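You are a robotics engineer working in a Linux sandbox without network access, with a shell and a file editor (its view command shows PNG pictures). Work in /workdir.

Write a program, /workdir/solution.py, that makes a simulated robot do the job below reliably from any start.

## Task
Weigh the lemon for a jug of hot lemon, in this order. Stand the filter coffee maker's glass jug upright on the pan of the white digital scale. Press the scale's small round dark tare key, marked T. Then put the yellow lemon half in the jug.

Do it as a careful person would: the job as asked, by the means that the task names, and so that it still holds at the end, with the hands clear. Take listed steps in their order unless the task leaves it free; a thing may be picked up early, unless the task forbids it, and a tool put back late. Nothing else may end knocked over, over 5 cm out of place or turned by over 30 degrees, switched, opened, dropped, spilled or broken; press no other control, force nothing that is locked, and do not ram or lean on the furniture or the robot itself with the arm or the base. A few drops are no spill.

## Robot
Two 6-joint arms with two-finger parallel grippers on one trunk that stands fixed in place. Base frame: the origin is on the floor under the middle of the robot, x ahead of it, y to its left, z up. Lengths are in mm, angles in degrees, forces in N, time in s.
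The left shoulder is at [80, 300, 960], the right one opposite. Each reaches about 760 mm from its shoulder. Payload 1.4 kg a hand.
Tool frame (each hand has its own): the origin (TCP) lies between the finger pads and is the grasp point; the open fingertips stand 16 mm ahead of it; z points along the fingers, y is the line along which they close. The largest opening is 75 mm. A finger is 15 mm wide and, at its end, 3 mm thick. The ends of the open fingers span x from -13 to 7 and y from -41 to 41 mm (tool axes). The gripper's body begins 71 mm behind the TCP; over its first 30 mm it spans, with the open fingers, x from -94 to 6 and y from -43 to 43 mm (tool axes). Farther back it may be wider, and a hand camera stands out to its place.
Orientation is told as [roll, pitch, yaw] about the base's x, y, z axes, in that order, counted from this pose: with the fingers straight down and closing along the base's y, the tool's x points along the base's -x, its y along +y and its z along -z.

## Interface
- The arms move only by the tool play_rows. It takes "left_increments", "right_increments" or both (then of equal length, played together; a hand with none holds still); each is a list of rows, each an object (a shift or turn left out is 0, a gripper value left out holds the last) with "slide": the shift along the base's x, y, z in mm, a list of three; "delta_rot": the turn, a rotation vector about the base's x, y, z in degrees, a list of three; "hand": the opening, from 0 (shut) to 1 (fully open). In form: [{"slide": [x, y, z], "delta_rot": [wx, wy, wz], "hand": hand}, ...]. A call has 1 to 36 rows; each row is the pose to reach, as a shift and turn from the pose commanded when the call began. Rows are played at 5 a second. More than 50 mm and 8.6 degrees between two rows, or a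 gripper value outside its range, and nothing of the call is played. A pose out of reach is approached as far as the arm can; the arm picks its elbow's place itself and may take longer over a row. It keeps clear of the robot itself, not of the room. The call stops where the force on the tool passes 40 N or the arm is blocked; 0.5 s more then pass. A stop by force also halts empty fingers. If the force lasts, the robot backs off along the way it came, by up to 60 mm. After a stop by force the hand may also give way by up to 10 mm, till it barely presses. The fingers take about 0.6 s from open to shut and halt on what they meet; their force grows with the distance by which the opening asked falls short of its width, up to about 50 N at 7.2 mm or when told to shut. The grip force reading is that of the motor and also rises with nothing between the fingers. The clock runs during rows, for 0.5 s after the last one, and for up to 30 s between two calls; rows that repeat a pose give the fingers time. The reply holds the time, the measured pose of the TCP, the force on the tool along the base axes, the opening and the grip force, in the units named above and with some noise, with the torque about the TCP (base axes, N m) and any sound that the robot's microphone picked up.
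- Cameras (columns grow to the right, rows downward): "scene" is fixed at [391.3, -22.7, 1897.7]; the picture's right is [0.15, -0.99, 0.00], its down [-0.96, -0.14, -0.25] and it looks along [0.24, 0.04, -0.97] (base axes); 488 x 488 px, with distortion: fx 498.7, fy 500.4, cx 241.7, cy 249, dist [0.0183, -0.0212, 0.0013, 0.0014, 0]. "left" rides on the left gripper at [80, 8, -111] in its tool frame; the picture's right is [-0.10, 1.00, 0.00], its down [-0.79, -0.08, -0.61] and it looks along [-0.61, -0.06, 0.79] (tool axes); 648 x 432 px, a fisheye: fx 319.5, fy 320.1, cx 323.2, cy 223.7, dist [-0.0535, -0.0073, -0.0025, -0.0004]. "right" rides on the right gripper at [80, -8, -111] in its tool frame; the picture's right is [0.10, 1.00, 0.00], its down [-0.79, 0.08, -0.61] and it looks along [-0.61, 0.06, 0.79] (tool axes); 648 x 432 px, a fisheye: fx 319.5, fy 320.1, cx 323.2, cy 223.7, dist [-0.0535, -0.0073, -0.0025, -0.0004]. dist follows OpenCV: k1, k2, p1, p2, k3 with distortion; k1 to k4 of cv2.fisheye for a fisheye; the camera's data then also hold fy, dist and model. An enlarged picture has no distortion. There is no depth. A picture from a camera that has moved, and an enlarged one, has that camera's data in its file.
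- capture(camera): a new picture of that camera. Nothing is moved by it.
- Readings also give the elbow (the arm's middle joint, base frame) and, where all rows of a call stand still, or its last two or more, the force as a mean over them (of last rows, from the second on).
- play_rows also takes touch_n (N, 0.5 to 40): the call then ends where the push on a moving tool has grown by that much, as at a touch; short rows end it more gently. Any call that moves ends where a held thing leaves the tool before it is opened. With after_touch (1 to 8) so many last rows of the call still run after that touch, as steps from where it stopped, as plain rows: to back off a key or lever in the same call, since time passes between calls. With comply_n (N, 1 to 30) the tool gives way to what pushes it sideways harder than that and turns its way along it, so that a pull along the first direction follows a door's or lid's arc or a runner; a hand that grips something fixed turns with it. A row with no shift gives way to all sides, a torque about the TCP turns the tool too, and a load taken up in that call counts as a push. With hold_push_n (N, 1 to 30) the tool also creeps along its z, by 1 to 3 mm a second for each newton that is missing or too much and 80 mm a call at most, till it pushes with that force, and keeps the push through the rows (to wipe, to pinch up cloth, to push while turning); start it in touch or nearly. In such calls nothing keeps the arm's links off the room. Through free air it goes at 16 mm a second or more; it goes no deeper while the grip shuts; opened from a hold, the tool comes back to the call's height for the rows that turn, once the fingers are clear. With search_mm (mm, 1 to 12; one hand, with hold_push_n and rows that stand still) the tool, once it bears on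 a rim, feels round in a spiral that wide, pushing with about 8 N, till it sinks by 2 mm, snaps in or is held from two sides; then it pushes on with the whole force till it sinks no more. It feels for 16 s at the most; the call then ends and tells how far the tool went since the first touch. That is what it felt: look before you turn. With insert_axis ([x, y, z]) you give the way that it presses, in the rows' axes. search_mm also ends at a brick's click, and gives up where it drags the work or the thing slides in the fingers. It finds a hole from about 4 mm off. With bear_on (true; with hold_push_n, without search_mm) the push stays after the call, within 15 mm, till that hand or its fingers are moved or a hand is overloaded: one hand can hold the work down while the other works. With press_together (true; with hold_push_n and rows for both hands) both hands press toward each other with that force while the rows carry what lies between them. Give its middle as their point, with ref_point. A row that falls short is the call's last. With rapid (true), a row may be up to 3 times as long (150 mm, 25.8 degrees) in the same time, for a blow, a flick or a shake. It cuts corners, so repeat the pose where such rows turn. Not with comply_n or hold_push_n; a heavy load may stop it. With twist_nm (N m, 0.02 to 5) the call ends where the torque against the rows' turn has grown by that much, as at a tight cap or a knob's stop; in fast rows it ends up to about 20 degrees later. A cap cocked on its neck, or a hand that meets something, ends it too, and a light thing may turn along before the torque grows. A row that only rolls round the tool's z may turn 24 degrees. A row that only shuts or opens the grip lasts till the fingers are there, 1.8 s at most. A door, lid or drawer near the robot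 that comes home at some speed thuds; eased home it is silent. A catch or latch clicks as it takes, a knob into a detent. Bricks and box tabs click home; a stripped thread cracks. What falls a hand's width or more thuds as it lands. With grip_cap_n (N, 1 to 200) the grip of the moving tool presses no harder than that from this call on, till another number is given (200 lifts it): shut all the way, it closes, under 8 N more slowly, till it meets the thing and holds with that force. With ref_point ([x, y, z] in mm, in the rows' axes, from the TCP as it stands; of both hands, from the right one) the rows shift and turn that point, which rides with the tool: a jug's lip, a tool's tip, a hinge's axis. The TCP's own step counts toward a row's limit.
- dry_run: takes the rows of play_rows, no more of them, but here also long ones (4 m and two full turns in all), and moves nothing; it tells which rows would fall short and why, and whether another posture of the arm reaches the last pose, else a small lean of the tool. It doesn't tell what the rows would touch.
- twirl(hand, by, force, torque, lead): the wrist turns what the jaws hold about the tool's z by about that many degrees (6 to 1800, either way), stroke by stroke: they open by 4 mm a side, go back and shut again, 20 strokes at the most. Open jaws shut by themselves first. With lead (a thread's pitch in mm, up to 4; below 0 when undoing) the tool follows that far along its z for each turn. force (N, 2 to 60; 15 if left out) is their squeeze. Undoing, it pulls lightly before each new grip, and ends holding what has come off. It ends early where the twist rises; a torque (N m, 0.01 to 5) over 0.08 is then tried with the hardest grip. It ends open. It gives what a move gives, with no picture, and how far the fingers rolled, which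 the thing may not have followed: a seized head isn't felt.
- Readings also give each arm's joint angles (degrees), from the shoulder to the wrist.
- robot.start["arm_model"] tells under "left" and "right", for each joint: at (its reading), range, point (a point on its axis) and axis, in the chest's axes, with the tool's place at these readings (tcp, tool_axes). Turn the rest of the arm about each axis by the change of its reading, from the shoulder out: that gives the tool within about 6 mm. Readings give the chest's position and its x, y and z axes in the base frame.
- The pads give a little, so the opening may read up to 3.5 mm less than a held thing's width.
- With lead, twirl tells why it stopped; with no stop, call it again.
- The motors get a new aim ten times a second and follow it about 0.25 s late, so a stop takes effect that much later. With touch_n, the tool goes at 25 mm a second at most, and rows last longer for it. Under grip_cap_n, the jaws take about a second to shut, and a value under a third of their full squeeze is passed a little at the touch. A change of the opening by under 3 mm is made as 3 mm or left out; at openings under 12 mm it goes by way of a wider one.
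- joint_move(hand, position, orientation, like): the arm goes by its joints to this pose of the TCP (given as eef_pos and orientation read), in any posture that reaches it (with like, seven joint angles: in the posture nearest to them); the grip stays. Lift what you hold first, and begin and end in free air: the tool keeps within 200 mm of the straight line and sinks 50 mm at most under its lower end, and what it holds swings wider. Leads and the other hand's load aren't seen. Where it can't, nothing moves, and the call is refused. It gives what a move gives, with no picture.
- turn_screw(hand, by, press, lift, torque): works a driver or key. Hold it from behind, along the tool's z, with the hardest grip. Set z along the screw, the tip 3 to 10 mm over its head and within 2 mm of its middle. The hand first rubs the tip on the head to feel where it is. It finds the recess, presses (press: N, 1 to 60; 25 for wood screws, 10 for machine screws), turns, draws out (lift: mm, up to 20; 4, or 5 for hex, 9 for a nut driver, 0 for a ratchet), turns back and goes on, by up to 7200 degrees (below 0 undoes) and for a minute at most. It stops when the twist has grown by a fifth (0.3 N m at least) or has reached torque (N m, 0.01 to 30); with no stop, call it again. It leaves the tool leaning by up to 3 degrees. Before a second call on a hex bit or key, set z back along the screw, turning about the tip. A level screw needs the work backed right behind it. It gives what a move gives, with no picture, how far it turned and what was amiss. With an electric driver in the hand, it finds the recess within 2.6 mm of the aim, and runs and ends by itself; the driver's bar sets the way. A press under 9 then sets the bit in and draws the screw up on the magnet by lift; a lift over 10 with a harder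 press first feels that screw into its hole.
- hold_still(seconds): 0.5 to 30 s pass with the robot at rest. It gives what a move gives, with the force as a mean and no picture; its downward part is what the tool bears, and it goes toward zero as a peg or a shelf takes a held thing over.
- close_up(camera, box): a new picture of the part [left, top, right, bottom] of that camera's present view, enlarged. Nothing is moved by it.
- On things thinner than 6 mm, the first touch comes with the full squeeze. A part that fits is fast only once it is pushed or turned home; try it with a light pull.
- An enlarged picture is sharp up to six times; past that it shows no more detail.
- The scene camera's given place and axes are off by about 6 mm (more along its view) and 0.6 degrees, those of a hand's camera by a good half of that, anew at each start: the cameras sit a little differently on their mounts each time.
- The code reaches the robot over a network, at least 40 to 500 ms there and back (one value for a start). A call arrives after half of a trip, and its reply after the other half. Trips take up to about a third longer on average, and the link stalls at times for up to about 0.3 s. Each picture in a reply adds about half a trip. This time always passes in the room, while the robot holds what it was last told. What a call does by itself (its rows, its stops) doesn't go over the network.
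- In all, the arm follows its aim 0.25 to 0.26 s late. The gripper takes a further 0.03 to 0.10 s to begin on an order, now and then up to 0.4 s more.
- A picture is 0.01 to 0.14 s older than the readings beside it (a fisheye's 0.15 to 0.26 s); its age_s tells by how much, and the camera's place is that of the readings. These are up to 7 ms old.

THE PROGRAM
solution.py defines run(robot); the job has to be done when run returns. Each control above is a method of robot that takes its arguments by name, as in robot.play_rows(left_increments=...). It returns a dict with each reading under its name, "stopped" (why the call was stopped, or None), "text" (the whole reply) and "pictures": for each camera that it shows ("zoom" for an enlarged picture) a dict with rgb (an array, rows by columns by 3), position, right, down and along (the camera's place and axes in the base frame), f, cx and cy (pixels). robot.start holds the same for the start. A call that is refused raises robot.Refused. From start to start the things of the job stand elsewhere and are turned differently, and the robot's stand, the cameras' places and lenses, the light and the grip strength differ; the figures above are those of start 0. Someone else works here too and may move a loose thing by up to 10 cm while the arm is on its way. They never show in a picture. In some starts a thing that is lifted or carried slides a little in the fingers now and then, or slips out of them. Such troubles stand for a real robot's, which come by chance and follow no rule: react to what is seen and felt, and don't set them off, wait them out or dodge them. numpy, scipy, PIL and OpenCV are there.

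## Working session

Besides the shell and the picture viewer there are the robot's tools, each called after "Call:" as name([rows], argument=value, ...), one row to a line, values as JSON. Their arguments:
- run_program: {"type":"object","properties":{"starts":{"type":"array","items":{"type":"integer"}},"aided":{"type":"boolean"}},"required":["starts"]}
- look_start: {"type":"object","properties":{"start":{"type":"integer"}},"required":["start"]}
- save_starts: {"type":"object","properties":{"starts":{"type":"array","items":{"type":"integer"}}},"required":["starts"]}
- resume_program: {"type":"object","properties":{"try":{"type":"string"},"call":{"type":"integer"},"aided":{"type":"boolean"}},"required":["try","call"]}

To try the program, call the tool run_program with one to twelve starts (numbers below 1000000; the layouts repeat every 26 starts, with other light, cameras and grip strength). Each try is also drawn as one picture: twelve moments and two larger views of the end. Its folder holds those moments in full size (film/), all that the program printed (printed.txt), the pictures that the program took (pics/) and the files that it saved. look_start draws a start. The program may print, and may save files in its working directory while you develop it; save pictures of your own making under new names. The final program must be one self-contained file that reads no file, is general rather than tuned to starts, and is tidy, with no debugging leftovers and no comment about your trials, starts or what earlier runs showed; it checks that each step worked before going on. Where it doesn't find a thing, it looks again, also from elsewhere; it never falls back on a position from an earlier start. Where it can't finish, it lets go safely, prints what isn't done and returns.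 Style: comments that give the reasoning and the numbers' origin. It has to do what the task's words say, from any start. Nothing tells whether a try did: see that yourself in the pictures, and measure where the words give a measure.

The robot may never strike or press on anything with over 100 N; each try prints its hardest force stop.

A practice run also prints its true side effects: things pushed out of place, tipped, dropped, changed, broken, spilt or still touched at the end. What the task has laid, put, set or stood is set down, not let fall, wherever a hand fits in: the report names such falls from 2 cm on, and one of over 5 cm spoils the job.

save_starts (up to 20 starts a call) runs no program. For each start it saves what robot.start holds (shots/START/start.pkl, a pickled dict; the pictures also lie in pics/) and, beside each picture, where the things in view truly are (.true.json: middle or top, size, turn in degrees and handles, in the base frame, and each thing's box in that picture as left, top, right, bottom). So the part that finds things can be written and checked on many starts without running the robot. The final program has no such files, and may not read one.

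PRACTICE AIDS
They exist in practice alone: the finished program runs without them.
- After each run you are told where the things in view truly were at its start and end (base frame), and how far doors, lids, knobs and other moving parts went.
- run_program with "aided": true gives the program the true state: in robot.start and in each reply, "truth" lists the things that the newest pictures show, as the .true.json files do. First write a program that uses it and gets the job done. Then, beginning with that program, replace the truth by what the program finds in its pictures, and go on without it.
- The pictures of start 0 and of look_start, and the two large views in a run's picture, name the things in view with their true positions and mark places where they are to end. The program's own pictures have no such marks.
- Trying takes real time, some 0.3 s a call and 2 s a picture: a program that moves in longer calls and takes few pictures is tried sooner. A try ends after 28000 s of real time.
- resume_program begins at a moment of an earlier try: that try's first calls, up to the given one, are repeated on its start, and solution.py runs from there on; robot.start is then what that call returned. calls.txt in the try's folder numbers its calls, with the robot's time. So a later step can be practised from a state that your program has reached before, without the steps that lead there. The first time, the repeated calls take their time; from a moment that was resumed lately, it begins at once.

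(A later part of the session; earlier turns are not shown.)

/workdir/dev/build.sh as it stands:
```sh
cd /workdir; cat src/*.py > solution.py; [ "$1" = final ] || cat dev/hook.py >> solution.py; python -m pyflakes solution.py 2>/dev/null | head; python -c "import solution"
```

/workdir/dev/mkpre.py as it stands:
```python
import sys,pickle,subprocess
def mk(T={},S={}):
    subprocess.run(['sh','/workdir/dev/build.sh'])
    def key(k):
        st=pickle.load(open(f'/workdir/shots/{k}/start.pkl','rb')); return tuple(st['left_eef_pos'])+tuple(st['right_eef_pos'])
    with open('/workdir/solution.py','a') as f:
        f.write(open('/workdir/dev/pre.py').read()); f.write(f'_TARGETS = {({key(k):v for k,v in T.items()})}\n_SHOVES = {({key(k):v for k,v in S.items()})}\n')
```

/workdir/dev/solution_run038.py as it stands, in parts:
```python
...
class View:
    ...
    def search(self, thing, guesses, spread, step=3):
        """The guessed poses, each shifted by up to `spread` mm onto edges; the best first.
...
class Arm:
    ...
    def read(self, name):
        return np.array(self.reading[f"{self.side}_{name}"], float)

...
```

Call:
run_program(starts=[10,3,29,12,18,25], aided=true)

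```text
start 10: the program ran to its end; ended at 342 s after 145 calls; force stops 0; side effects: none; picture: runs/042_start10/film.png
truly, at the start (base frame, mm): coffee jug middle [740.0, 251.0, 892.0], turned -168.0 degrees; kitchen scale pan top [678.0, -156.0, 808.0], turned -90.0 degrees; kitchen scale tare button middle [574.0, -211.0, 809.0], slid to -0.0 (shut 0.0, open 2.0); lemon half middle [694.0, -329.0, 803.0], turned -130.0 degrees; kitchen scale middle [660.0, -156.0, 799.0], turned -90.0 degrees; corner cupboard second drawer middle [643.0, -250.0, 678.0], slid to 0.0 (shut 0.0, open 266.0); coffee maker switch middle [714.0, 336.0, 814.0], turned to 0.0 degrees (shut 0.0, open 50.0); corner cupboard first drawer middle [643.0, 150.0, 678.0], slid to 0.0 (shut 0.0, open 266.0); coffee filter cone middle [764.0, 256.0, 1023.0], turned -148.0 degrees; filter coffee maker middle [789.0, 216.0, 944.0], turned -148.0 degrees
truly, at the end (base frame, mm): coffee jug middle [659.0, -141.0, 872.0], turned 143.0 degrees; kitchen scale pan top [678.0, -156.0, 808.0], turned -90.0 degrees; kitchen scale tare button middle [574.0, -211.0, 809.0], slid to -0.0 (shut 0.0, open 2.0); lemon half middle [678.0, -155.0, 825.0], turned -139.0 degrees; coffee maker switch middle [714.0, 336.0, 814.0], turned to 0.0 degrees (shut 0.0, open 50.0); coffee filter cone middle [764.0, 256.0, 1023.0], turned -148.0 degrees; kitchen scale middle [660.0, -156.0, 799.0], turned -90.0 degrees; corner cupboard first drawer middle [643.0, 150.0, 678.0], slid to 0.0 (shut 0.0, open 266.0); filter coffee maker middle [789.0, 216.0, 944.0], turned -148.0 degrees; corner cupboard second drawer middle [643.0, -250.0, 678.0], slid to 0.0 (shut 0.0, open 266.0); mug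 middle [783.0, 247.0, 1228.0], turned -170.0 degrees; mug middle [783.0, 132.0, 1228.0], turned -170.0 degrees
truly, parts that move: kitchen scale tare button slides from 0 (shut) to 2 (open) mm: -0 at the start, -0 to 2 on the way, -0 at the end; corner cupboard second drawer slides from 0 (shut) to 266 (open) mm: 0 at the start, 0 to 0 on the way, 0 at the end; coffee maker switch turns from 0 (shut) to 50 (open) degrees: 0 at the start, 0 to 0 on the way, 0 at the end; corner cupboard first drawer slides from 0 (shut) to 266 (open) mm: 0 at the start, 0 to 0 on the way, 0 at the end
Done: the jug stands on the tared scale, with the lemon in it.

start 3: the program ran to its end; ended at 435 s after 216 calls; force stops 0; side effects: none; picture: runs/042_start3/film.png
truly, at the start (base frame, mm): coffee jug middle [690.0, 251.0, 892.0], turned -168.0 degrees; kitchen scale pan top [628.0, -190.0, 808.0], turned -90.0 degrees; kitchen scale tare button middle [524.0, -245.0, 809.0], slid to -0.0 (shut 0.0, open 2.0); lemon half middle [710.0, -395.0, 803.0], turned 178.0 degrees; kitchen scale middle [610.0, -190.0, 799.0], turned -90.0 degrees; coffee maker switch middle [664.0, 336.0, 814.0], turned to 0.0 degrees (shut 0.0, open 50.0); corner cupboard second drawer middle [593.0, -250.0, 678.0], slid to 0.0 (shut 0.0, open 266.0); corner cupboard first drawer middle [593.0, 150.0, 678.0], slid to 0.0 (shut 0.0, open 266.0); coffee filter cone middle [714.0, 256.0, 1023.0], turned -148.0 degrees; filter coffee maker middle [739.0, 216.0, 944.0], turned -148.0 degrees
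truly, at the end (base frame, mm): coffee jug middle [614.0, -173.0, 872.0], turned 139.0 degrees; kitchen scale pan top [628.0, -190.0, 808.0], turned -90.0 degrees; kitchen scale tare button middle [524.0, -245.0, 809.0], slid to -0.0 (shut 0.0, open 2.0); lemon half middle [630.0, -189.0, 825.0], turned -162.0 degrees; coffee maker switch middle [664.0, 336.0, 814.0], turned to 0.0 degrees (shut 0.0, open 50.0); coffee filter cone middle [714.0, 256.0, 1023.0], turned -148.0 degrees; kitchen scale middle [610.0, -190.0, 799.0], turned -90.0 degrees; filter coffee maker middle [739.0, 216.0, 944.0], turned -148.0 degrees; corner cupboard first drawer middle [593.0, 150.0, 678.0], slid to 0.0 (shut 0.0, open 266.0); corner cupboard second drawer middle [593.0, -250.0, 678.0], slid to 0.0 (shut 0.0, open 266.0); mug middle [733.0, 247.0, 1228.0], turned -170.0 degrees; mug middle [733.0, 132.0, 1228.0], turned -170.0 degrees
truly, parts that move: kitchen scale tare button slides from 0 (shut) to 2 (open) mm: -0 at the start, -0 to 2 on the way, -0 at the end; coffee maker switch turns from 0 (shut) to 50 (open) degrees: 0 at the start, 0 to 0 on the way, 0 at the end; corner cupboard second drawer slides from 0 (shut) to 266 (open) mm: 0 at the start, 0 to 0 on the way, 0 at the end; corner cupboard first drawer slides from 0 (shut) to 266 (open) mm: 0 at the start, 0 to 0 on the way, 0 at the end
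Setback in putting the lemon in the jug: stopped in row 6 (right hand): the held thing left the tool; the commanded pose is now the measured one
Done: the jug stands on the tared scale, with the lemon in it.

start 29: the program ran to its end; ended at 284 s after 131 calls; force stops 0; side effects: none; picture: runs/042_start29/film.png
truly, at the start (base frame, mm): coffee jug middle [690.0, 251.0, 892.0], turned -168.0 degrees; kitchen scale pan top [628.0, -190.0, 808.0], turned -90.0 degrees; kitchen scale tare button middle [524.0, -245.0, 809.0], slid to -0.0 (shut 0.0, open 2.0); lemon half middle [710.0, -395.0, 803.0], turned 178.0 degrees; kitchen scale middle [610.0, -190.0, 799.0], turned -90.0 degrees; coffee maker switch middle [664.0, 336.0, 814.0], turned to 0.0 degrees (shut 0.0, open 50.0); corner cupboard second drawer middle [593.0, -250.0, 678.0], slid to 0.0 (shut 0.0, open 266.0); corner cupboard first drawer middle [593.0, 150.0, 678.0], slid to 0.0 (shut 0.0, open 266.0); coffee filter cone middle [714.0, 256.0, 1023.0], turned -148.0 degrees; filter coffee maker middle [739.0, 216.0, 944.0], turned -148.0 degrees
truly, at the end (base frame, mm): coffee jug middle [610.0, -174.0, 872.0], turned 140.0 degrees; kitchen scale pan top [628.0, -190.0, 808.0], turned -90.0 degrees; kitchen scale tare button middle [524.0, -245.0, 809.0], slid to -0.0 (shut 0.0, open 2.0); lemon half middle [627.0, -190.0, 825.0], turned -179.0 degrees; coffee maker switch middle [664.0, 336.0, 814.0], turned to 0.0 degrees (shut 0.0, open 50.0); coffee filter cone middle [714.0, 256.0, 1023.0], turned -148.0 degrees; kitchen scale middle [610.0, -190.0, 799.0], turned -90.0 degrees; filter coffee maker middle [739.0, 216.0, 944.0], turned -148.0 degrees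; corner cupboard first drawer middle [593.0, 150.0, 678.0], slid to 0.0 (shut 0.0, open 266.0); corner cupboard second drawer middle [593.0, -250.0, 678.0], slid to 0.0 (shut 0.0, open 266.0); mug middle [733.0, 247.0, 1228.0], turned -170.0 degrees; mug middle [733.0, 132.0, 1228.0], turned -170.0 degrees
truly, parts that move: kitchen scale tare button slides from 0 (shut) to 2 (open) mm: -0 at the start, -0 to 2 on the way, -0 at the end; coffee maker switch turns from 0 (shut) to 50 (open) degrees: 0 at the start, 0 to 0 on the way, 0 at the end; corner cupboard second drawer slides from 0 (shut) to 266 (open) mm: 0 at the start, 0 to 0 on the way, 0 at the end; corner cupboard first drawer slides from 0 (shut) to 266 (open) mm: 0 at the start, 0 to 0 on the way, 0 at the end
Done: the jug stands on the tared scale, with the lemon in it.

start 12: the program ran to its end; ended at 270 s after 127 calls; force stops 0; side effects: none; picture: runs/042_start12/film.png
truly, at the start (base frame, mm): coffee jug middle [690.0, 251.0, 892.0], turned -168.0 degrees; kitchen scale pan top [628.0, -42.0, 808.0], turned -90.0 degrees; kitchen scale tare button middle [524.0, -97.0, 809.0], slid to -0.0 (shut 0.0, open 2.0); lemon half middle [711.0, -194.0, 803.0], turned -110.0 degrees; coffee maker switch middle [664.0, 336.0, 814.0], turned to 0.0 degrees (shut 0.0, open 50.0); corner cupboard second drawer middle [593.0, -250.0, 678.0], slid to 0.0 (shut 0.0, open 266.0); corner cupboard first drawer middle [593.0, 150.0, 678.0], slid to 0.0 (shut 0.0, open 266.0); kitchen scale middle [610.0, -42.0, 799.0], turned -90.0 degrees; coffee filter cone middle [714.0, 256.0, 1023.0], turned -148.0 degrees; filter coffee maker middle [739.0, 216.0, 944.0], turned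 -148.0 degrees
truly, at the end (base frame, mm): coffee jug middle [608.0, -29.0, 872.0], turned 150.0 degrees; kitchen scale pan top [628.0, -42.0, 808.0], turned -90.0 degrees; kitchen scale tare button middle [524.0, -97.0, 809.0], slid to -0.0 (shut 0.0, open 2.0); lemon half middle [623.0, -43.0, 825.0], turned -98.0 degrees; coffee filter cone middle [714.0, 256.0, 1023.0], turned -148.0 degrees; coffee maker switch middle [664.0, 336.0, 814.0], turned to 0.0 degrees (shut 0.0, open 50.0); filter coffee maker middle [739.0, 216.0, 944.0], turned -148.0 degrees; corner cupboard second drawer middle [593.0, -250.0, 678.0], slid to 0.0 (shut 0.0, open 266.0); corner cupboard first drawer middle [593.0, 150.0, 678.0], slid to 0.0 (shut 0.0, open 266.0); kitchen scale middle [610.0, -42.0, 799.0], turned -90.0 degrees; mug middle [733.0, 247.0, 1228.0], turned -170.0 degrees; mug middle [733.0, 132.0, 1228.0], turned -170.0 degrees; mug middle [733.0, 17.0, 1228.0], turned -170.0 degrees
truly, parts that move: kitchen scale tare button slides from 0 (shut) to 2 (open) mm: -0 at the start, -0 to 2 on the way, -0 at the end; coffee maker switch turns from 0 (shut) to 50 (open) degrees: 0 at the start, 0 to 0 on the way, 0 at the end; corner cupboard second drawer slides from 0 (shut) to 266 (open) mm: 0 at the start, 0 to 0 on the way, 0 at the end; corner cupboard first drawer slides from 0 (shut) to 266 (open) mm: 0 at the start, 0 to 0 on the way, 0 at the end
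Done: the jug stands on the tared scale, with the lemon in it.

start 18: the program ran to its end; ended at 323 s after 159 calls; force stops 0; side effects: none; picture: runs/042_start18/film.png
truly, at the start (base frame, mm): coffee jug middle [740.0, 201.0, 892.0], turned -168.0 degrees; kitchen scale pan top [678.0, -312.0, 808.0], turned -90.0 degrees; kitchen scale tare button middle [574.0, -367.0, 809.0], slid to -0.0 (shut 0.0, open 2.0); lemon half middle [700.0, -477.0, 803.0], turned 17.0 degrees; kitchen scale middle [660.0, -312.0, 799.0], turned -90.0 degrees; corner cupboard second drawer middle [643.0, -300.0, 678.0], slid to 0.0 (shut 0.0, open 266.0); coffee maker switch middle [714.0, 286.0, 814.0], turned to 0.0 degrees (shut 0.0, open 50.0); corner cupboard first drawer middle [643.0, 100.0, 678.0], slid to 0.0 (shut 0.0, open 266.0); coffee filter cone middle [764.0, 206.0, 1023.0], turned -148.0 degrees; filter coffee maker middle [789.0, 166.0, 944.0], turned -148.0 degrees
truly, at the end (base frame, mm): coffee jug middle [667.0, -300.0, 872.0], turned 150.0 degrees; kitchen scale pan top [678.0, -312.0, 808.0], turned -90.0 degrees; kitchen scale tare button middle [574.0, -367.0, 809.0], slid to -0.0 (shut 0.0, open 2.0); lemon half middle [687.0, -310.0, 825.0], turned 15.0 degrees; coffee maker switch middle [714.0, 286.0, 814.0], turned to 0.0 degrees (shut 0.0, open 50.0); coffee filter cone middle [764.0, 206.0, 1023.0], turned -148.0 degrees; kitchen scale middle [660.0, -312.0, 799.0], turned -90.0 degrees; filter coffee maker middle [789.0, 166.0, 944.0], turned -148.0 degrees; corner cupboard first drawer middle [643.0, 100.0, 678.0], slid to 0.0 (shut 0.0, open 266.0); corner cupboard second drawer middle [643.0, -300.0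, 678.0], slid to 0.0 (shut 0.0, open 266.0); mug middle [783.0, 197.0, 1228.0], turned -170.0 degrees
truly, parts that move: kitchen scale tare button slides from 0 (shut) to 2 (open) mm: -0 at the start, -0 to 2 on the way, -0 at the end; corner cupboard second drawer slides from 0 (shut) to 266 (open) mm: 0 at the start, 0 to 0 on the way, 0 at the end; coffee maker switch turns from 0 (shut) to 50 (open) degrees: 0 at the start, 0 to 0 on the way, 0 at the end; corner cupboard first drawer slides from 0 (shut) to 266 (open) mm: 0 at the start, 0 to 0 on the way, 0 at the end
Done: the jug stands on the tared scale, with the lemon in it.

start 25: the program ran to its end; ended at 396 s after 208 calls; force stops 0; side effects: none; picture: runs/042_start25/film.png
truly, at the start (base frame, mm): coffee jug middle [790.0, 201.0, 892.0], turned -168.0 degrees; kitchen scale pan top [728.0, -241.0, 808.0], turned -90.0 degrees; kitchen scale tare button middle [624.0, -296.0, 809.0], slid to -0.0 (shut 0.0, open 2.0); lemon half middle [700.0, -385.0, 803.0], turned -12.0 degrees; kitchen scale middle [710.0, -241.0, 799.0], turned -90.0 degrees; corner cupboard second drawer middle [693.0, -300.0, 678.0], slid to 0.0 (shut 0.0, open 266.0); coffee maker switch middle [764.0, 286.0, 814.0], turned to 0.0 degrees (shut 0.0, open 50.0); corner cupboard first drawer middle [693.0, 100.0, 678.0], slid to 0.0 (shut 0.0, open 266.0); coffee filter cone middle [814.0, 206.0, 1023.0], turned -148.0 degrees
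truly, at the end (base frame, mm): coffee jug middle [709.0, -229.0, 872.0], turned 150.0 degrees; kitchen scale pan top [728.0, -241.0, 808.0], turned -90.0 degrees; kitchen scale tare button middle [624.0, -296.0, 809.0], slid to -0.0 (shut 0.0, open 2.0); lemon half middle [731.0, -239.0, 825.0], turned 11.0 degrees; coffee maker switch middle [764.0, 286.0, 814.0], turned to 0.0 degrees (shut 0.0, open 50.0); coffee filter cone middle [814.0, 206.0, 1023.0], turned -148.0 degrees; kitchen scale middle [710.0, -241.0, 799.0], turned -90.0 degrees; corner cupboard first drawer middle [693.0, 100.0, 678.0], slid to 0.0 (shut 0.0, open 266.0); filter coffee maker middle [839.0, 166.0, 944.0], turned -148.0 degrees; corner cupboard second drawer middle [693.0, -300.0, 678.0], slid to 0.0 (shut 0.0, open 266.0)
truly, parts that move: kitchen scale tare button slides from 0 (shut) to 2 (open) mm: -0 at the start, -0 to 2 on the way, -0 at the end; corner cupboard second drawer slides from 0 (shut) to 266 (open) mm: 0 at the start, 0 to 0 on the way, 0 at the end; coffee maker switch turns from 0 (shut) to 50 (open) degrees: 0 at the start, 0 to 0 on the way, 0 at the end; corner cupboard first drawer slides from 0 (shut) to 266 (open) mm: 0 at the start, 0 to 0 on the way, 0 at the end
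Done: the jug stands on the tared scale, with the lemon in it.
```

```bash
cd /workdir; cat > dev/rk.py <<'E'
import sys,glob,re
for d in sorted(glob.glob(f'/workdir/runs/{sys.argv[1]}_*'),key=lambda x:int(x.split('start')[1])):
    L=re.sub(r'\.0\b','',open(d+'/log.txt').read()).split('\n'); o=[]; on=False; J=[]; last=None
    for l in L:
        if l.startswith('PRE ['): pre=l
        if l.startswith('PRE END'): o=[pre]
        if l.startswith('  INJUG'): on=True
        m=re.search(r'jug .*true \[([^\]]+)\] z',l)
        if m: last=m[1]
        if m and on and (not J or J[-1]!=m[1]): J.append(m[1])
        if l.startswith('  INJUG') and not J and last: J.append(last)
        if on:
            if l.startswith(('RAKE','SETBACK','SHOVED','Traceback')) or 'heard' in l: o.append(re.sub(r'\s+',' ',l)[:60])
            m=re.search(r'lemon ([\d.]+) .*true (\[[^\]]+\]) \S+ tilt (\d+)',l)
            if m and (not o or m[2] not in ''.join(o[-3:])): o.append(m[2]+('' if m[3]=='0' else 't'+m[3]))
            m=re.match(r'r grip #\d+.*\] h (\S+) 0 F.* g (\S+)',l)
            if m: o.append(f'h{m[1]}g{m[2]}')
            m=re.match(r'r move #(\d+).*err \[([^\]]+)\]',l)
            if m and max(abs(float(x)) for x in m[2].split())>9: o.append(f'#{m[1]}err[{" ".join(m[2].split())}]')
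    print(d.split('start')[1],' '.join(o),'\n    jug:',' > '.join(' '.join(j.split()) for j in J))
E
python dev/rk.py 042
```

```text
3 PRE [ 201.8 -216.1  -21.9] (190, -220) [804, -406, 803] RAKE [ 807.1 -406.2 790. ] [674, -389, 803] h-8g48.2 SETBACK stopped in row 6 (right hand): the held thing left t #176err[29.8 -175.9 -59.2] [646, -373, 803] h-8g48.8  206 heard: thud 
    jug: 632.5 -189.1
10 PRE [ 123.2 -121.3  -19.7] (119, -122) [777, -279, 803] RAKE [ 778.9 -275.2 798.8] [680, -287, 803] h20g48.6  135 heard: thud 
    jug: 678.6 -155.7
12 PRE [158.  -99.2 -19.5] (151, -95) [765, -143, 803] RAKE [ 763.2 -138.6 796.3] [663, -182, 803] h11g47.7  117 heard: thud 
    jug: 629.2 -41.3
18 PRE [ 114.4 -143.3  -21.3] (110, -140) [766, -455, 803] RAKE [ 770.9 -455.7 786.8] [662, -448, 803] h16g49.1  149 heard: thud 
    jug: 689.6 -312.5 > 688.2 -312.2
25 PRE [  76.5 -131.4  -22.2] (70, -130) [776, -372, 803] RAKE [ 780.1 -372.3 785.9] [673, -383, 803] h-8g48.5 
    jug: 731.4 -241.9 > 730.2 -241.2
29 PRE [ 154.7 -131.9  -21.6] (150, -125) [758, -325, 803] RAKE [ 759. -324.8 790.4] [680, -325, 803] h7g48.6  121 heard: thud 
    jug: 628.8 -189.7
```

```bash
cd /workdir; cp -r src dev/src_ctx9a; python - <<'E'
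exec(open('/workdir/dev/mkpre.py').read())
mk({}, {4:('tared',45,60),9:('dropped',40,70),11:('stood',50,50),16:('tared',20,70)})
E
python -c "import solution"
```

```text
(no output)
```

Call:
run_program(starts=[4,9,11,16], aided=true)

```text
start 4: the program ran to its end; ended at 275 s after 156 calls; force stops 0; side effects: none; picture: runs/043_start4/film.png
truly, at the start (base frame, mm): coffee jug middle [740.0, 251.0, 892.0], turned -168.0 degrees; kitchen scale pan top [678.0, -61.0, 808.0], turned -90.0 degrees; kitchen scale tare button middle [574.0, -116.0, 809.0], slid to -0.0 (shut 0.0, open 2.0); lemon half middle [692.0, -211.0, 803.0], turned -115.0 degrees; corner cupboard second drawer middle [643.0, -250.0, 678.0], slid to 0.0 (shut 0.0, open 266.0); coffee maker switch middle [714.0, 336.0, 814.0], turned to 0.0 degrees (shut 0.0, open 50.0); corner cupboard first drawer middle [643.0, 150.0, 678.0], slid to 0.0 (shut 0.0, open 266.0); kitchen scale middle [660.0, -61.0, 799.0], turned -90.0 degrees; coffee filter cone middle [764.0, 256.0, 1023.0], turned -148.0 degrees; filter coffee maker middle [789.0, 216.0, 944.0], turned -148.0 degrees
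truly, at the end (base frame, mm): coffee jug middle [662.0, -50.0, 872.0], turned 151.0 degrees; kitchen scale pan top [678.0, -61.0, 808.0], turned -90.0 degrees; kitchen scale tare button middle [574.0, -116.0, 809.0], slid to -0.0 (shut 0.0, open 2.0); lemon half middle [681.0, -62.0, 825.0], turned -102.0 degrees; coffee filter cone middle [764.0, 256.0, 1023.0], turned -148.0 degrees; coffee maker switch middle [714.0, 336.0, 814.0], turned to 0.0 degrees (shut 0.0, open 50.0); corner cupboard first drawer middle [643.0, 150.0, 678.0], slid to 0.0 (shut 0.0, open 266.0); filter coffee maker middle [789.0, 216.0, 944.0], turned -148.0 degrees; corner cupboard second drawer middle [643.0, -250.0, 678.0], slid to 0.0 (shut 0.0, open 266.0); kitchen scale middle [660.0, -61.0, 799.0], turned -90.0 degrees; mug middle [783.0, 247.0, 1228.0], turned -170.0 degrees; mug middle [783.0, 132.0, 1228.0], turned -170.0 degrees
truly, parts that move: kitchen scale tare button slides from 0 (shut) to 2 (open) mm: -0 at the start, -0 to 2 on the way, -0 at the end; corner cupboard second drawer slides from 0 (shut) to 266 (open) mm: 0 at the start, 0 to 0 on the way, 0 at the end; coffee maker switch turns from 0 (shut) to 50 (open) degrees: 0 at the start, 0 to 0 on the way, 0 at the end; corner cupboard first drawer slides from 0 (shut) to 266 (open) mm: 0 at the start, 0 to 0 on the way, 0 at the end
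Setback in putting the lemon in the jug: the jug is no longer on the pan
Done: the jug stands on the tared scale, with the lemon in it.

start 9: the program ran to its end; ended at 657 s after 357 calls; force stops 0; side effects: none; picture: runs/043_start9/film.png
truly, at the start (base frame, mm): coffee jug middle [740.0, 251.0, 892.0], turned -168.0 degrees; kitchen scale pan top [678.0, -169.0, 808.0], turned -90.0 degrees; kitchen scale tare button middle [574.0, -224.0, 809.0], slid to -0.0 (shut 0.0, open 2.0); lemon half middle [672.0, -377.0, 803.0], turned -52.0 degrees; kitchen scale middle [660.0, -169.0, 799.0], turned -90.0 degrees; coffee maker switch middle [714.0, 336.0, 814.0], turned to 0.0 degrees (shut 0.0, open 50.0); corner cupboard second drawer middle [643.0, -250.0, 678.0], slid to 0.0 (shut 0.0, open 266.0); corner cupboard first drawer middle [643.0, 150.0, 678.0], slid to 0.0 (shut 0.0, open 266.0); coffee filter cone middle [764.0, 256.0, 1023.0], turned -148.0 degrees; filter coffee maker middle [789.0, 216.0, 944.0], turned -148.0 degrees
truly, at the end (base frame, mm): coffee jug middle [652.0, -158.0, 872.0], turned 153.0 degrees; kitchen scale pan top [678.0, -169.0, 808.0], turned -90.0 degrees; kitchen scale tare button middle [574.0, -224.0, 809.0], slid to -0.0 (shut 0.0, open 2.0); lemon half middle [668.0, -168.0, 825.0], turned -21.0 degrees; coffee maker switch middle [714.0, 336.0, 814.0], turned to 0.0 degrees (shut 0.0, open 50.0); coffee filter cone middle [764.0, 256.0, 1023.0], turned -148.0 degrees; corner cupboard first drawer middle [643.0, 150.0, 678.0], slid to 0.0 (shut 0.0, open 266.0); kitchen scale middle [660.0, -169.0, 799.0], turned -90.0 degrees; filter coffee maker middle [789.0, 216.0, 944.0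], turned -148.0 degrees; corner cupboard second drawer middle [643.0, -250.0, 678.0], slid to 0.0 (shut 0.0, open 266.0); mug middle [783.0, 247.0, 1228.0], turned -170.0 degrees; mug middle [783.0, 132.0, 1228.0], turned -170.0 degrees
truly, parts that move: kitchen scale tare button slides from 0 (shut) to 2 (open) mm: -0 at the start, -0 to 2 on the way, -0 at the end; coffee maker switch turns from 0 (shut) to 50 (open) degrees: 0 at the start, 0 to 0 on the way, 0 at the end; corner cupboard second drawer slides from 0 (shut) to 266 (open) mm: 0 at the start, 0 to 0 on the way, 0 at the end; corner cupboard first drawer slides from 0 (shut) to 266 (open) mm: 0 at the start, 0 to 0 on the way, 0 at the end
Setback in putting the lemon in the jug: the lemon has been moved
Setback in putting the lemon in the jug: the jug is no longer on the pan
Setback in standing the jug on the scale: stopped in row 7 (left hand): the arm was blocked; the commanded pose is now the measured one
Setback in standing the jug on the scale: stopped in row 7 (left hand): the arm was blocked; the commanded pose is now the measured one
Setback in standing the jug on the scale: stopped in row 7 (left hand): the arm was blocked; the commanded pose is now the measured one
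Setback in standing the jug on the scale: stopped in row 7 (left hand): the arm was blocked; the commanded pose is now the measured one
Setback in standing the jug on the scale: stopped in row 7 (left hand): the arm was blocked; the commanded pose is now the measured one
Setback in standing the jug on the scale: stopped in row 7 (left hand): the arm was blocked; the commanded pose is now the measured one
Setback in standing the jug on the scale: stopped in row 7 (left hand): the arm was blocked; the commanded pose is now the measured one
Setback in standing the jug on the scale: stopped in row 7 (left hand): the arm was blocked; the commanded pose is now the measured one
Done: the jug stands on the tared scale, with the lemon in it.

start 11: the program ran to its end; ended at 296 s after 158 calls; force stops 0; side effects: none; picture: runs/043_start11/film.png
truly, at the start (base frame, mm): coffee jug middle [740.0, 251.0, 892.0], turned -168.0 degrees; kitchen scale pan top [617.0, -100.0, 808.0], turned -90.0 degrees; kitchen scale tare button middle [513.0, -155.0, 809.0], slid to -0.0 (shut 0.0, open 2.0); lemon half middle [626.0, -358.0, 803.0], turned -74.0 degrees; kitchen scale middle [599.0, -100.0, 799.0], turned -90.0 degrees; corner cupboard second drawer middle [643.0, -250.0, 678.0], slid to 0.0 (shut 0.0, open 266.0); coffee maker switch middle [714.0, 336.0, 814.0], turned to 0.0 degrees (shut 0.0, open 50.0); corner cupboard first drawer middle [643.0, 150.0, 678.0], slid to 0.0 (shut 0.0, open 266.0); coffee filter cone middle [764.0, 256.0, 1023.0], turned -148.0 degrees; filter coffee maker middle [789.0, 216.0, 944.0], turned -148.0 degrees
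truly, at the end (base frame, mm): coffee jug middle [600.0, -85.0, 872.0], turned 146.0 degrees; kitchen scale pan top [617.0, -100.0, 808.0], turned -90.0 degrees; kitchen scale tare button middle [513.0, -155.0, 809.0], slid to -0.0 (shut 0.0, open 2.0); lemon half middle [615.0, -101.0, 825.0], turned -45.0 degrees; coffee maker switch middle [714.0, 336.0, 814.0], turned to 0.0 degrees (shut 0.0, open 50.0); coffee filter cone middle [764.0, 256.0, 1023.0], turned -148.0 degrees; kitchen scale middle [599.0, -100.0, 799.0], turned -90.0 degrees; corner cupboard first drawer middle [643.0, 150.0, 678.0], slid to 0.0 (shut 0.0, open 266.0); filter coffee maker middle [789.0, 216.0, 944.0], turned -148.0 degrees; corner cupboard second drawer middle [643.0, -250.0, 678.0], slid to 0.0 (shut 0.0, open 266.0); mug middle [783.0, 247.0, 1228.0], turned -170.0 degrees; mug middle [783.0, 132.0, 1228.0], turned -170.0 degrees
truly, parts that move: kitchen scale tare button slides from 0 (shut) to 2 (open) mm: -0 at the start, -0 to 2 on the way, -0 at the end; corner cupboard second drawer slides from 0 (shut) to 266 (open) mm: 0 at the start, 0 to 0 on the way, 0 at the end; coffee maker switch turns from 0 (shut) to 50 (open) degrees: 0 at the start, 0 to 0 on the way, 0 at the end; corner cupboard first drawer slides from 0 (shut) to 266 (open) mm: 0 at the start, 0 to 0 on the way, 0 at the end
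Setback in pressing the tare key: the jug is no longer on the pan
Setback in putting the lemon in the jug: the lemon has been moved
Done: the jug stands on the tared scale, with the lemon in it.

start 16: the program ran to its end; ended at 348 s after 195 calls; force stops 0; side effects: none; picture: runs/043_start16/film.png
truly, at the start (base frame, mm): coffee jug middle [740.0, 251.0, 892.0], turned -168.0 degrees; kitchen scale pan top [678.0, -252.0, 808.0], turned -90.0 degrees; kitchen scale tare button middle [574.0, -307.0, 809.0], slid to -0.0 (shut 0.0, open 2.0); lemon half middle [548.0, -414.0, 803.0], turned 74.0 degrees; kitchen scale middle [660.0, -252.0, 799.0], turned -90.0 degrees; corner cupboard second drawer middle [643.0, -250.0, 678.0], slid to 0.0 (shut 0.0, open 266.0); coffee maker switch middle [714.0, 336.0, 814.0], turned to 0.0 degrees (shut 0.0, open 50.0); corner cupboard first drawer middle [643.0, 150.0, 678.0], slid to 0.0 (shut 0.0, open 266.0); coffee filter cone middle [764.0, 256.0, 1023.0], turned -148.0 degrees; filter coffee maker middle [789.0, 216.0, 944.0], turned -148.0 degrees
truly, at the end (base frame, mm): coffee jug middle [656.0, -240.0, 872.0], turned 151.0 degrees; kitchen scale pan top [678.0, -252.0, 808.0], turned -90.0 degrees; kitchen scale tare button middle [574.0, -307.0, 809.0], slid to -0.0 (shut 0.0, open 2.0); lemon half middle [672.0, -253.0, 825.0], turned 98.0 degrees; coffee maker switch middle [714.0, 336.0, 814.0], turned to 0.0 degrees (shut 0.0, open 50.0); coffee filter cone middle [764.0, 256.0, 1023.0], turned -148.0 degrees; kitchen scale middle [660.0, -252.0, 799.0], turned -90.0 degrees; corner cupboard first drawer middle [643.0, 150.0, 678.0], slid to 0.0 (shut 0.0, open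 266.0); filter coffee maker middle [789.0, 216.0, 944.0], turned -148.0 degrees; corner cupboard second drawer middle [643.0, -250.0, 678.0], slid to 0.0 (shut 0.0, open 266.0); mug middle [783.0, 247.0, 1228.0], turned -170.0 degrees; mug middle [783.0, 132.0, 1228.0], turned -170.0 degrees
truly, parts that move: kitchen scale tare button slides from 0 (shut) to 2 (open) mm: -0 at the start, -0 to 2 on the way, -0 at the end; corner cupboard second drawer slides from 0 (shut) to 266 (open) mm: 0 at the start, 0 to 0 on the way, 0 at the end; coffee maker switch turns from 0 (shut) to 50 (open) degrees: 0 at the start, 0 to 0 on the way, 0 at the end; corner cupboard first drawer slides from 0 (shut) to 266 (open) mm: 0 at the start, 0 to 0 on the way, 0 at the end
Setback in putting the lemon in the jug: the jug is no longer on the pan
Done: the jug stands on the tared scale, with the lemon in it.
```

```bash
cd /workdir; n=$(grep -n SHOVED runs/043_start9/log.txt | cut -d: -f1); sed -n "$n,\$p" runs/043_start9/log.txt | sed 's/  */ /g; s/\.0\b//g' | cut -c1-190 | head -42; echo ...; grep -n "SETBACK\|^l move\|^r move" runs/043_start9/log.txt | sed 's/  */ /g' | cut -c1-150 | tail -42 | head -22
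```

```text
SHOVED true [ 696.4 -126.9] z [808, 936] h -29 tilt 0
 see #126 v53 jug 0.50 [ 693.3 -126.6 798.2] h -27.6 tilt 1 true [ 696.4 -126.9] z [808, 936] h -29 tilt 0 
 see #126 v54 scale 0.73 [ 658.4 -168.8 800.2] h 0.2 tilt 0.2 true [660, -169, 799] -90 tilt 0 
 see #127 v55 jug 0.60 [ 687. -120.1 827.9] h -28.3 tilt 1.2 true [ 696.4 -126.9] z [808, 936] h -29 tilt 0 
 see #127 v56 scale 0.80 [ 659.6 -160.8 813. ] h 0.4 tilt 0.6 true [660, -169, 799] -90 tilt 0 
SETBACK the jug is no longer on the pan
 see #128 v57 scale 0.76 [ 658.8 -160.8 814.5] h 0.3 tilt 1.5 true [660, -169, 799] -90 tilt 0 
l move #129 t231 [459.5 249.9 968.9] h -0 err [-0.5 -0.1 -1.1] [ 0. -0. -0.1] F [ 0.9 -0.5 -3.2] g 74.9 0.1
 see #130 v58 jug 0.56 [ 683. -131.1 828.9] h -30.2 tilt 1 true [ 696.4 -126.9] z [808, 936] h -29 tilt 0 
l move #131 t239 [518.8 -36.1 948.7] h -30 err [-0.9 -0.4 -1. ] [ 0. 0.1 -0.1] F [-3. 2.5 0.6] g 74.9 0.1
 see #132 v59 jug 0.51 [ 682.1 -139.2 828.8] h -30.1 tilt 0.7 true [ 696.4 -126.9] z [808, 936] h -29 tilt 0 
 see #132 v60 scale 0.77 [ 643.6 -178.6 831.2] h -1.1 tilt 0.4 true [660, -169, 799] -90 tilt 0 
l move #133 t243.6 [566.8 -72.7 907.8] h -30 err [ 0.5 -0.6 -0. ] [-0.1 -0.3 0.2] F [-3.5 3. 1.7] g 74.9 0
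 see #134 v61 jug 0.48 [ 682.6 -139.2 829.8] h -30.6 tilt 1.4 true [ 696.4 -126.9] z [808, 936] h -29 tilt 0 
l move #135 t246.4 [601.2 -92.6 899.8] h -31 err [ 0.1 -1.6 -0.1] [-0.1 -0.1 0.1] F [-4.7 3.7 0.7] g 74.9 0.1
 see #136 v62 jug 0.47 [ 686.5 -135.8 829.7] h -30 tilt 1.7 true [ 696.4 -126.9] z [808, 936] h -29 tilt 0 
l move #137 t248.7 [617.3 -96.2 898.6] h -30 err [-0.1 -0.8 -0.8] [-0. 0. -0.3] F [-5.5 4.2 1.7] g 74.9 0.1
l grip #138 t250.5 [617.6 -96. 898.6] h -31 0 F [-5.4 4.1 1.3] g 12.2 50.8
 STOP stopped in row 7 (left hand): the arm was blocked; the commanded pose is now the measured one
SETBACK stopped in row 7 (left hand): the arm was blocked; the commanded pose is now the measured one
l move #139 t253 [615.2 -94.4 903.2] h -30 err [ -2.4 1.6 -15.4] [1.2 1.9 0.1] F [ 0. 0.1 -0.3] g 12.6 50.8
l move #140 t254.2 [617.9 -95.7 901.6] h -30 err [ 2.7 -1.3 5.4] [-0.7 -1.2 0. ] F [-0.6 -0.5 -0.6] g 12.2 51.4
l move #141 t255.6 [617.4 -96. 899.9] h -30 err [ 2.2 -1.6 10.7] [-1.1 -1.5 0. ] F [-3.5 2. -0.7] g 12.2 50.8
l grip #142 t257.2 [618.3 -95.4 900.2] h -30 0 F [-2. 1.3 0.1] g 13 10.7
l move #143 t258.4 [618.1 -95.4 898. ] h -31 err [-0.2 0. 4.8] [-0.4 -0.4 -0.1] F [ 1.3 -1.7 1.4] g 13 11.1
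l move #144 t259.8 [621.6 -97.4 897.7] h -31 err [ 3.3 -2. 11.5] [-0.8 -1.5 -0.1] F [-6.7 4.2 2. ] g 13 10.4
l grip #146 t262.1 [622.7 -97.9 901.4] h -30 75 F [ 0.1 -0.5 -0.1] g 74.9 0.1
l move #147 t264.5 [558.3 -59. 927.3] h -31 err [ 1.8 -0. 3.6] [-0.5 -0.8 -0.1] F [ 5. -2.9 -1.7] g 74.9 0.1
l move #148 t268.7 [461.9 248.9 978.1] h -0 err [ 1.9 -1.1 8.1] [ 0.2 -1.2 -0.4] F [ 2.7 -2.2 0. ] g 74.9 0.1
l go_by_joints #149 t269.5 [460.9 249.1 975.3] h -0 err [ 0.9 -0.9 5.3] [ 0.1 -0.9 -0.1] F [-1.2 -0.1 1. ] g 74.9 0.1
 see #151 v63 scale 0.75 [ 658.7 -160.8 814.7] h 0.3 tilt 1.3 true [660, -169, 799] -90 tilt 0 
l move #152 t273.9 [459.8 249.5 968.2] h -0 err [-0.2 -0.5 -1.8] [-0.1 0.4 -0.2] F [-0.5 -0.8 2. ] g 74.9 0.1
 see #153 v64 jug 0.58 [ 691.9 -134.5 828.1] h -30.2 tilt 1 true [ 703.4 -129.9] z [808, 936] h -29 tilt 0 
l move #154 t281 [528.9 -39.8 948.2] h -30 err [ 0.5 -0.5 -0.6] [ 0.1 0.2 -0. ] F [-3.8 2.6 0.2] g 74.9 0.1
 see #155 v65 jug 0.50 [ 690.1 -142.9 829.5] h -31.1 tilt 1.1 true [ 703.4 -129.9] z [808, 936] h -29 tilt 0 
 see #155 v66 scale 0.79 [ 645.5 -179.8 830.9] h -1.1 tilt 0.5 true [660, -169, 799] -90 tilt 0 
l move #156 t285.6 [575.7 -73.8 908.2] h -31 err [ 0.8 0.4 -0.1] [-0. -0.2 0.2] F [-4.1 2.6 0.7] g 74.9 0.1
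 see #157 v67 jug 0.47 [ 691.5 -139.7 829.7] h -30.9 tilt 1.4 true [ 703.4 -129.9] z [808, 936] h -29 tilt 0 
l move #158 t288.4 [611. -92.5 900.7] h -31 err [ 0.8 -1.6 1. ] [-0.2 -0. -0.1] F [-4.6 2.2 0.7] g 74.9 0
 see #159 v68 jug 0.47 [ 693.5 -138.9 830. ] h -30.7 tilt 1.9 true [ 703.4 -129.9] z [808, 936] h -29 tilt 0 
l move #160 t290.7 [625.3 -98.4 899.9] h -31 err [ 0.7 -0.8 0.5] [-0.2 -0.1 -0.3] F [-7. 3.9 0.6] g 74.9 0.1
l grip #161 t292.3 [625.4 -98.6 899.9] h -31 0 F [-2.9 2.8 0.7] g 12.2 51.1
...
300:l move #275 t511.5 [ 653.3 -114.7 902.3] h -32 err [ 0.4 -1. 2.2] [-0.1 -0.4 0. ] F [-7.1 4.6 0.8] g 74.9 0.0
303:SETBACK stopped in row 7 (left hand): the arm was blocked; the commanded pose is now the measured one
304:l move #277 t515.5 [ 651.1 -113.4 906.1] h -32 err [ -2.6 1.4 -15.3] [ 1.2 1.7 -0. ] F [ 0. 0.1 -0.6] g 12.6 50.6
305:l move #278 t516.7 [ 653.8 -114.6 904.9] h -32 err [ 2.7 -1.2 5.8] [-0.7 -1.1 0. ] F [-0.4 0.1 -1.7] g 12.6 50.6
306:l move #279 t518.1 [ 654.7 -115.3 903.6] h -32 err [ 3.6 -1.9 11.5] [-1.3 -1.7 0.1] F [ 5.3 -4.5 -2.6] g 12.6 51.3
308:l move #281 t520.4 [ 654.9 -116. 901. ] h -32 err [ 0.1 -0.7 4.7] [-0.4 -0.4 -0.1] F [ 3.4 -2.9 2.5] g 13.0 10.6
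309:l move #282 t521.8 [ 655.7 -116.8 899.5] h -32 err [ 0.9 -1.5 10.2] [-0.9 -1.2 0. ] F [ 1.5 -0.5 3.4] g 13.0 10.8
311:l move #285 t526.7 [593.6 -77.3 931.8] h -32 err [ 1.7 -0.8 5.3] [-0.6 -0.9 0.3] F [ 5.6 -3.2 -1.9] g 74.9 0.1
312:l move #286 t531.1 [461.7 248.6 979.2] h -0 err [ 1.7 -1.4 9.2] [ 0.1 -1.5 -0.2] F [2.3 0. 1.5] g 74.9 0.0
315:l move #290 t536.8 [459.2 250.1 968.3] h 0 err [-0.8 0.1 -1.7] [0. 0.4 0.1] F [-1.6 0.5 1.4] g 74.9 0.0
317:l move #292 t545.7 [564. -53.5 951.4] h -32 err [ 0.3 -0.7 0.5] [-0.1 -0.1 0.1] F [-4.2 3.7 -0.2] g 74.9 0.1
320:l move #294 t551.6 [610.7 -91.3 910.3] h -33 err [ 0.4 -0.7 1.2] [-0. -0.2 0.1] F [-4.8 3.4 1.8] g 74.9 0.1
322:l move #296 t554.8 [ 644.7 -112. 901.6] h -33 err [0.6 0.8 0.9] [-0.3 -0.3 -0.1] F [-6.4 4.8 0.7] g 74.9 0.1
324:l move #298 t557.3 [ 658.7 -118.9 900.5] h -33 err [-0.8 -0.8 0.3] [ 0. -0. -0.2] F [-8.1 4.7 1.7] g 74.9 0.1
327:SETBACK stopped in row 7 (left hand): the arm was blocked; the commanded pose is now the measured one
328:l move #300 t561.4 [ 656. -117.4 904.6] h -33 err [ -2.8 1.4 -15.5] [ 1.3 2. -0. ] F [ 1. -1.4 0.3] g 12.6 51.0
329:l move #301 t562.5 [ 657.9 -118.5 903.4] h -33 err [ 1.9 -1.1 5.8] [-0.6 -1.2 -0.1] F [-1. 0.7 -1.3] g 12.6 51.2
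330:l move #302 t563.9 [ 659.6 -119.3 901.6] h -33 err [ 3.6 -1.9 11. ] [-1.3 -1.7 -0.1] F [-0.5 -0.3 -0.7] g 12.6 51.1
332:l move #304 t566.3 [ 661. -121.1 899.8] h -33 err [ 1.1 -0.8 3.1] [-0.9 -0.9 0. ] F [-4. 3.3 2.5] g 13.0 10.6
333:l move #305 t567.6 [ 662.2 -122.1 900.1] h -33 err [ 2.3 -1.8 10.4] [-1. -1.1 -0.1] F [-9.4 5.3 1.7] g 13.0 10.2
335:l move #308 t572.3 [601.3 -81.8 934.2] h -33 err [ 2.2 -1.1 7.7] [-0.8 -1.3 0.2] F [ 4.8 -2.4 -1.2] g 74.9 0.1
336:l move #309 t577.0 [463.4 248.7 981.8] h -0 err [ 3.4 -1.3 11.8] [ 0.1 -2.3 -0.3] F [ 4. -1.1 -0.4] g 74.9 0.0
```

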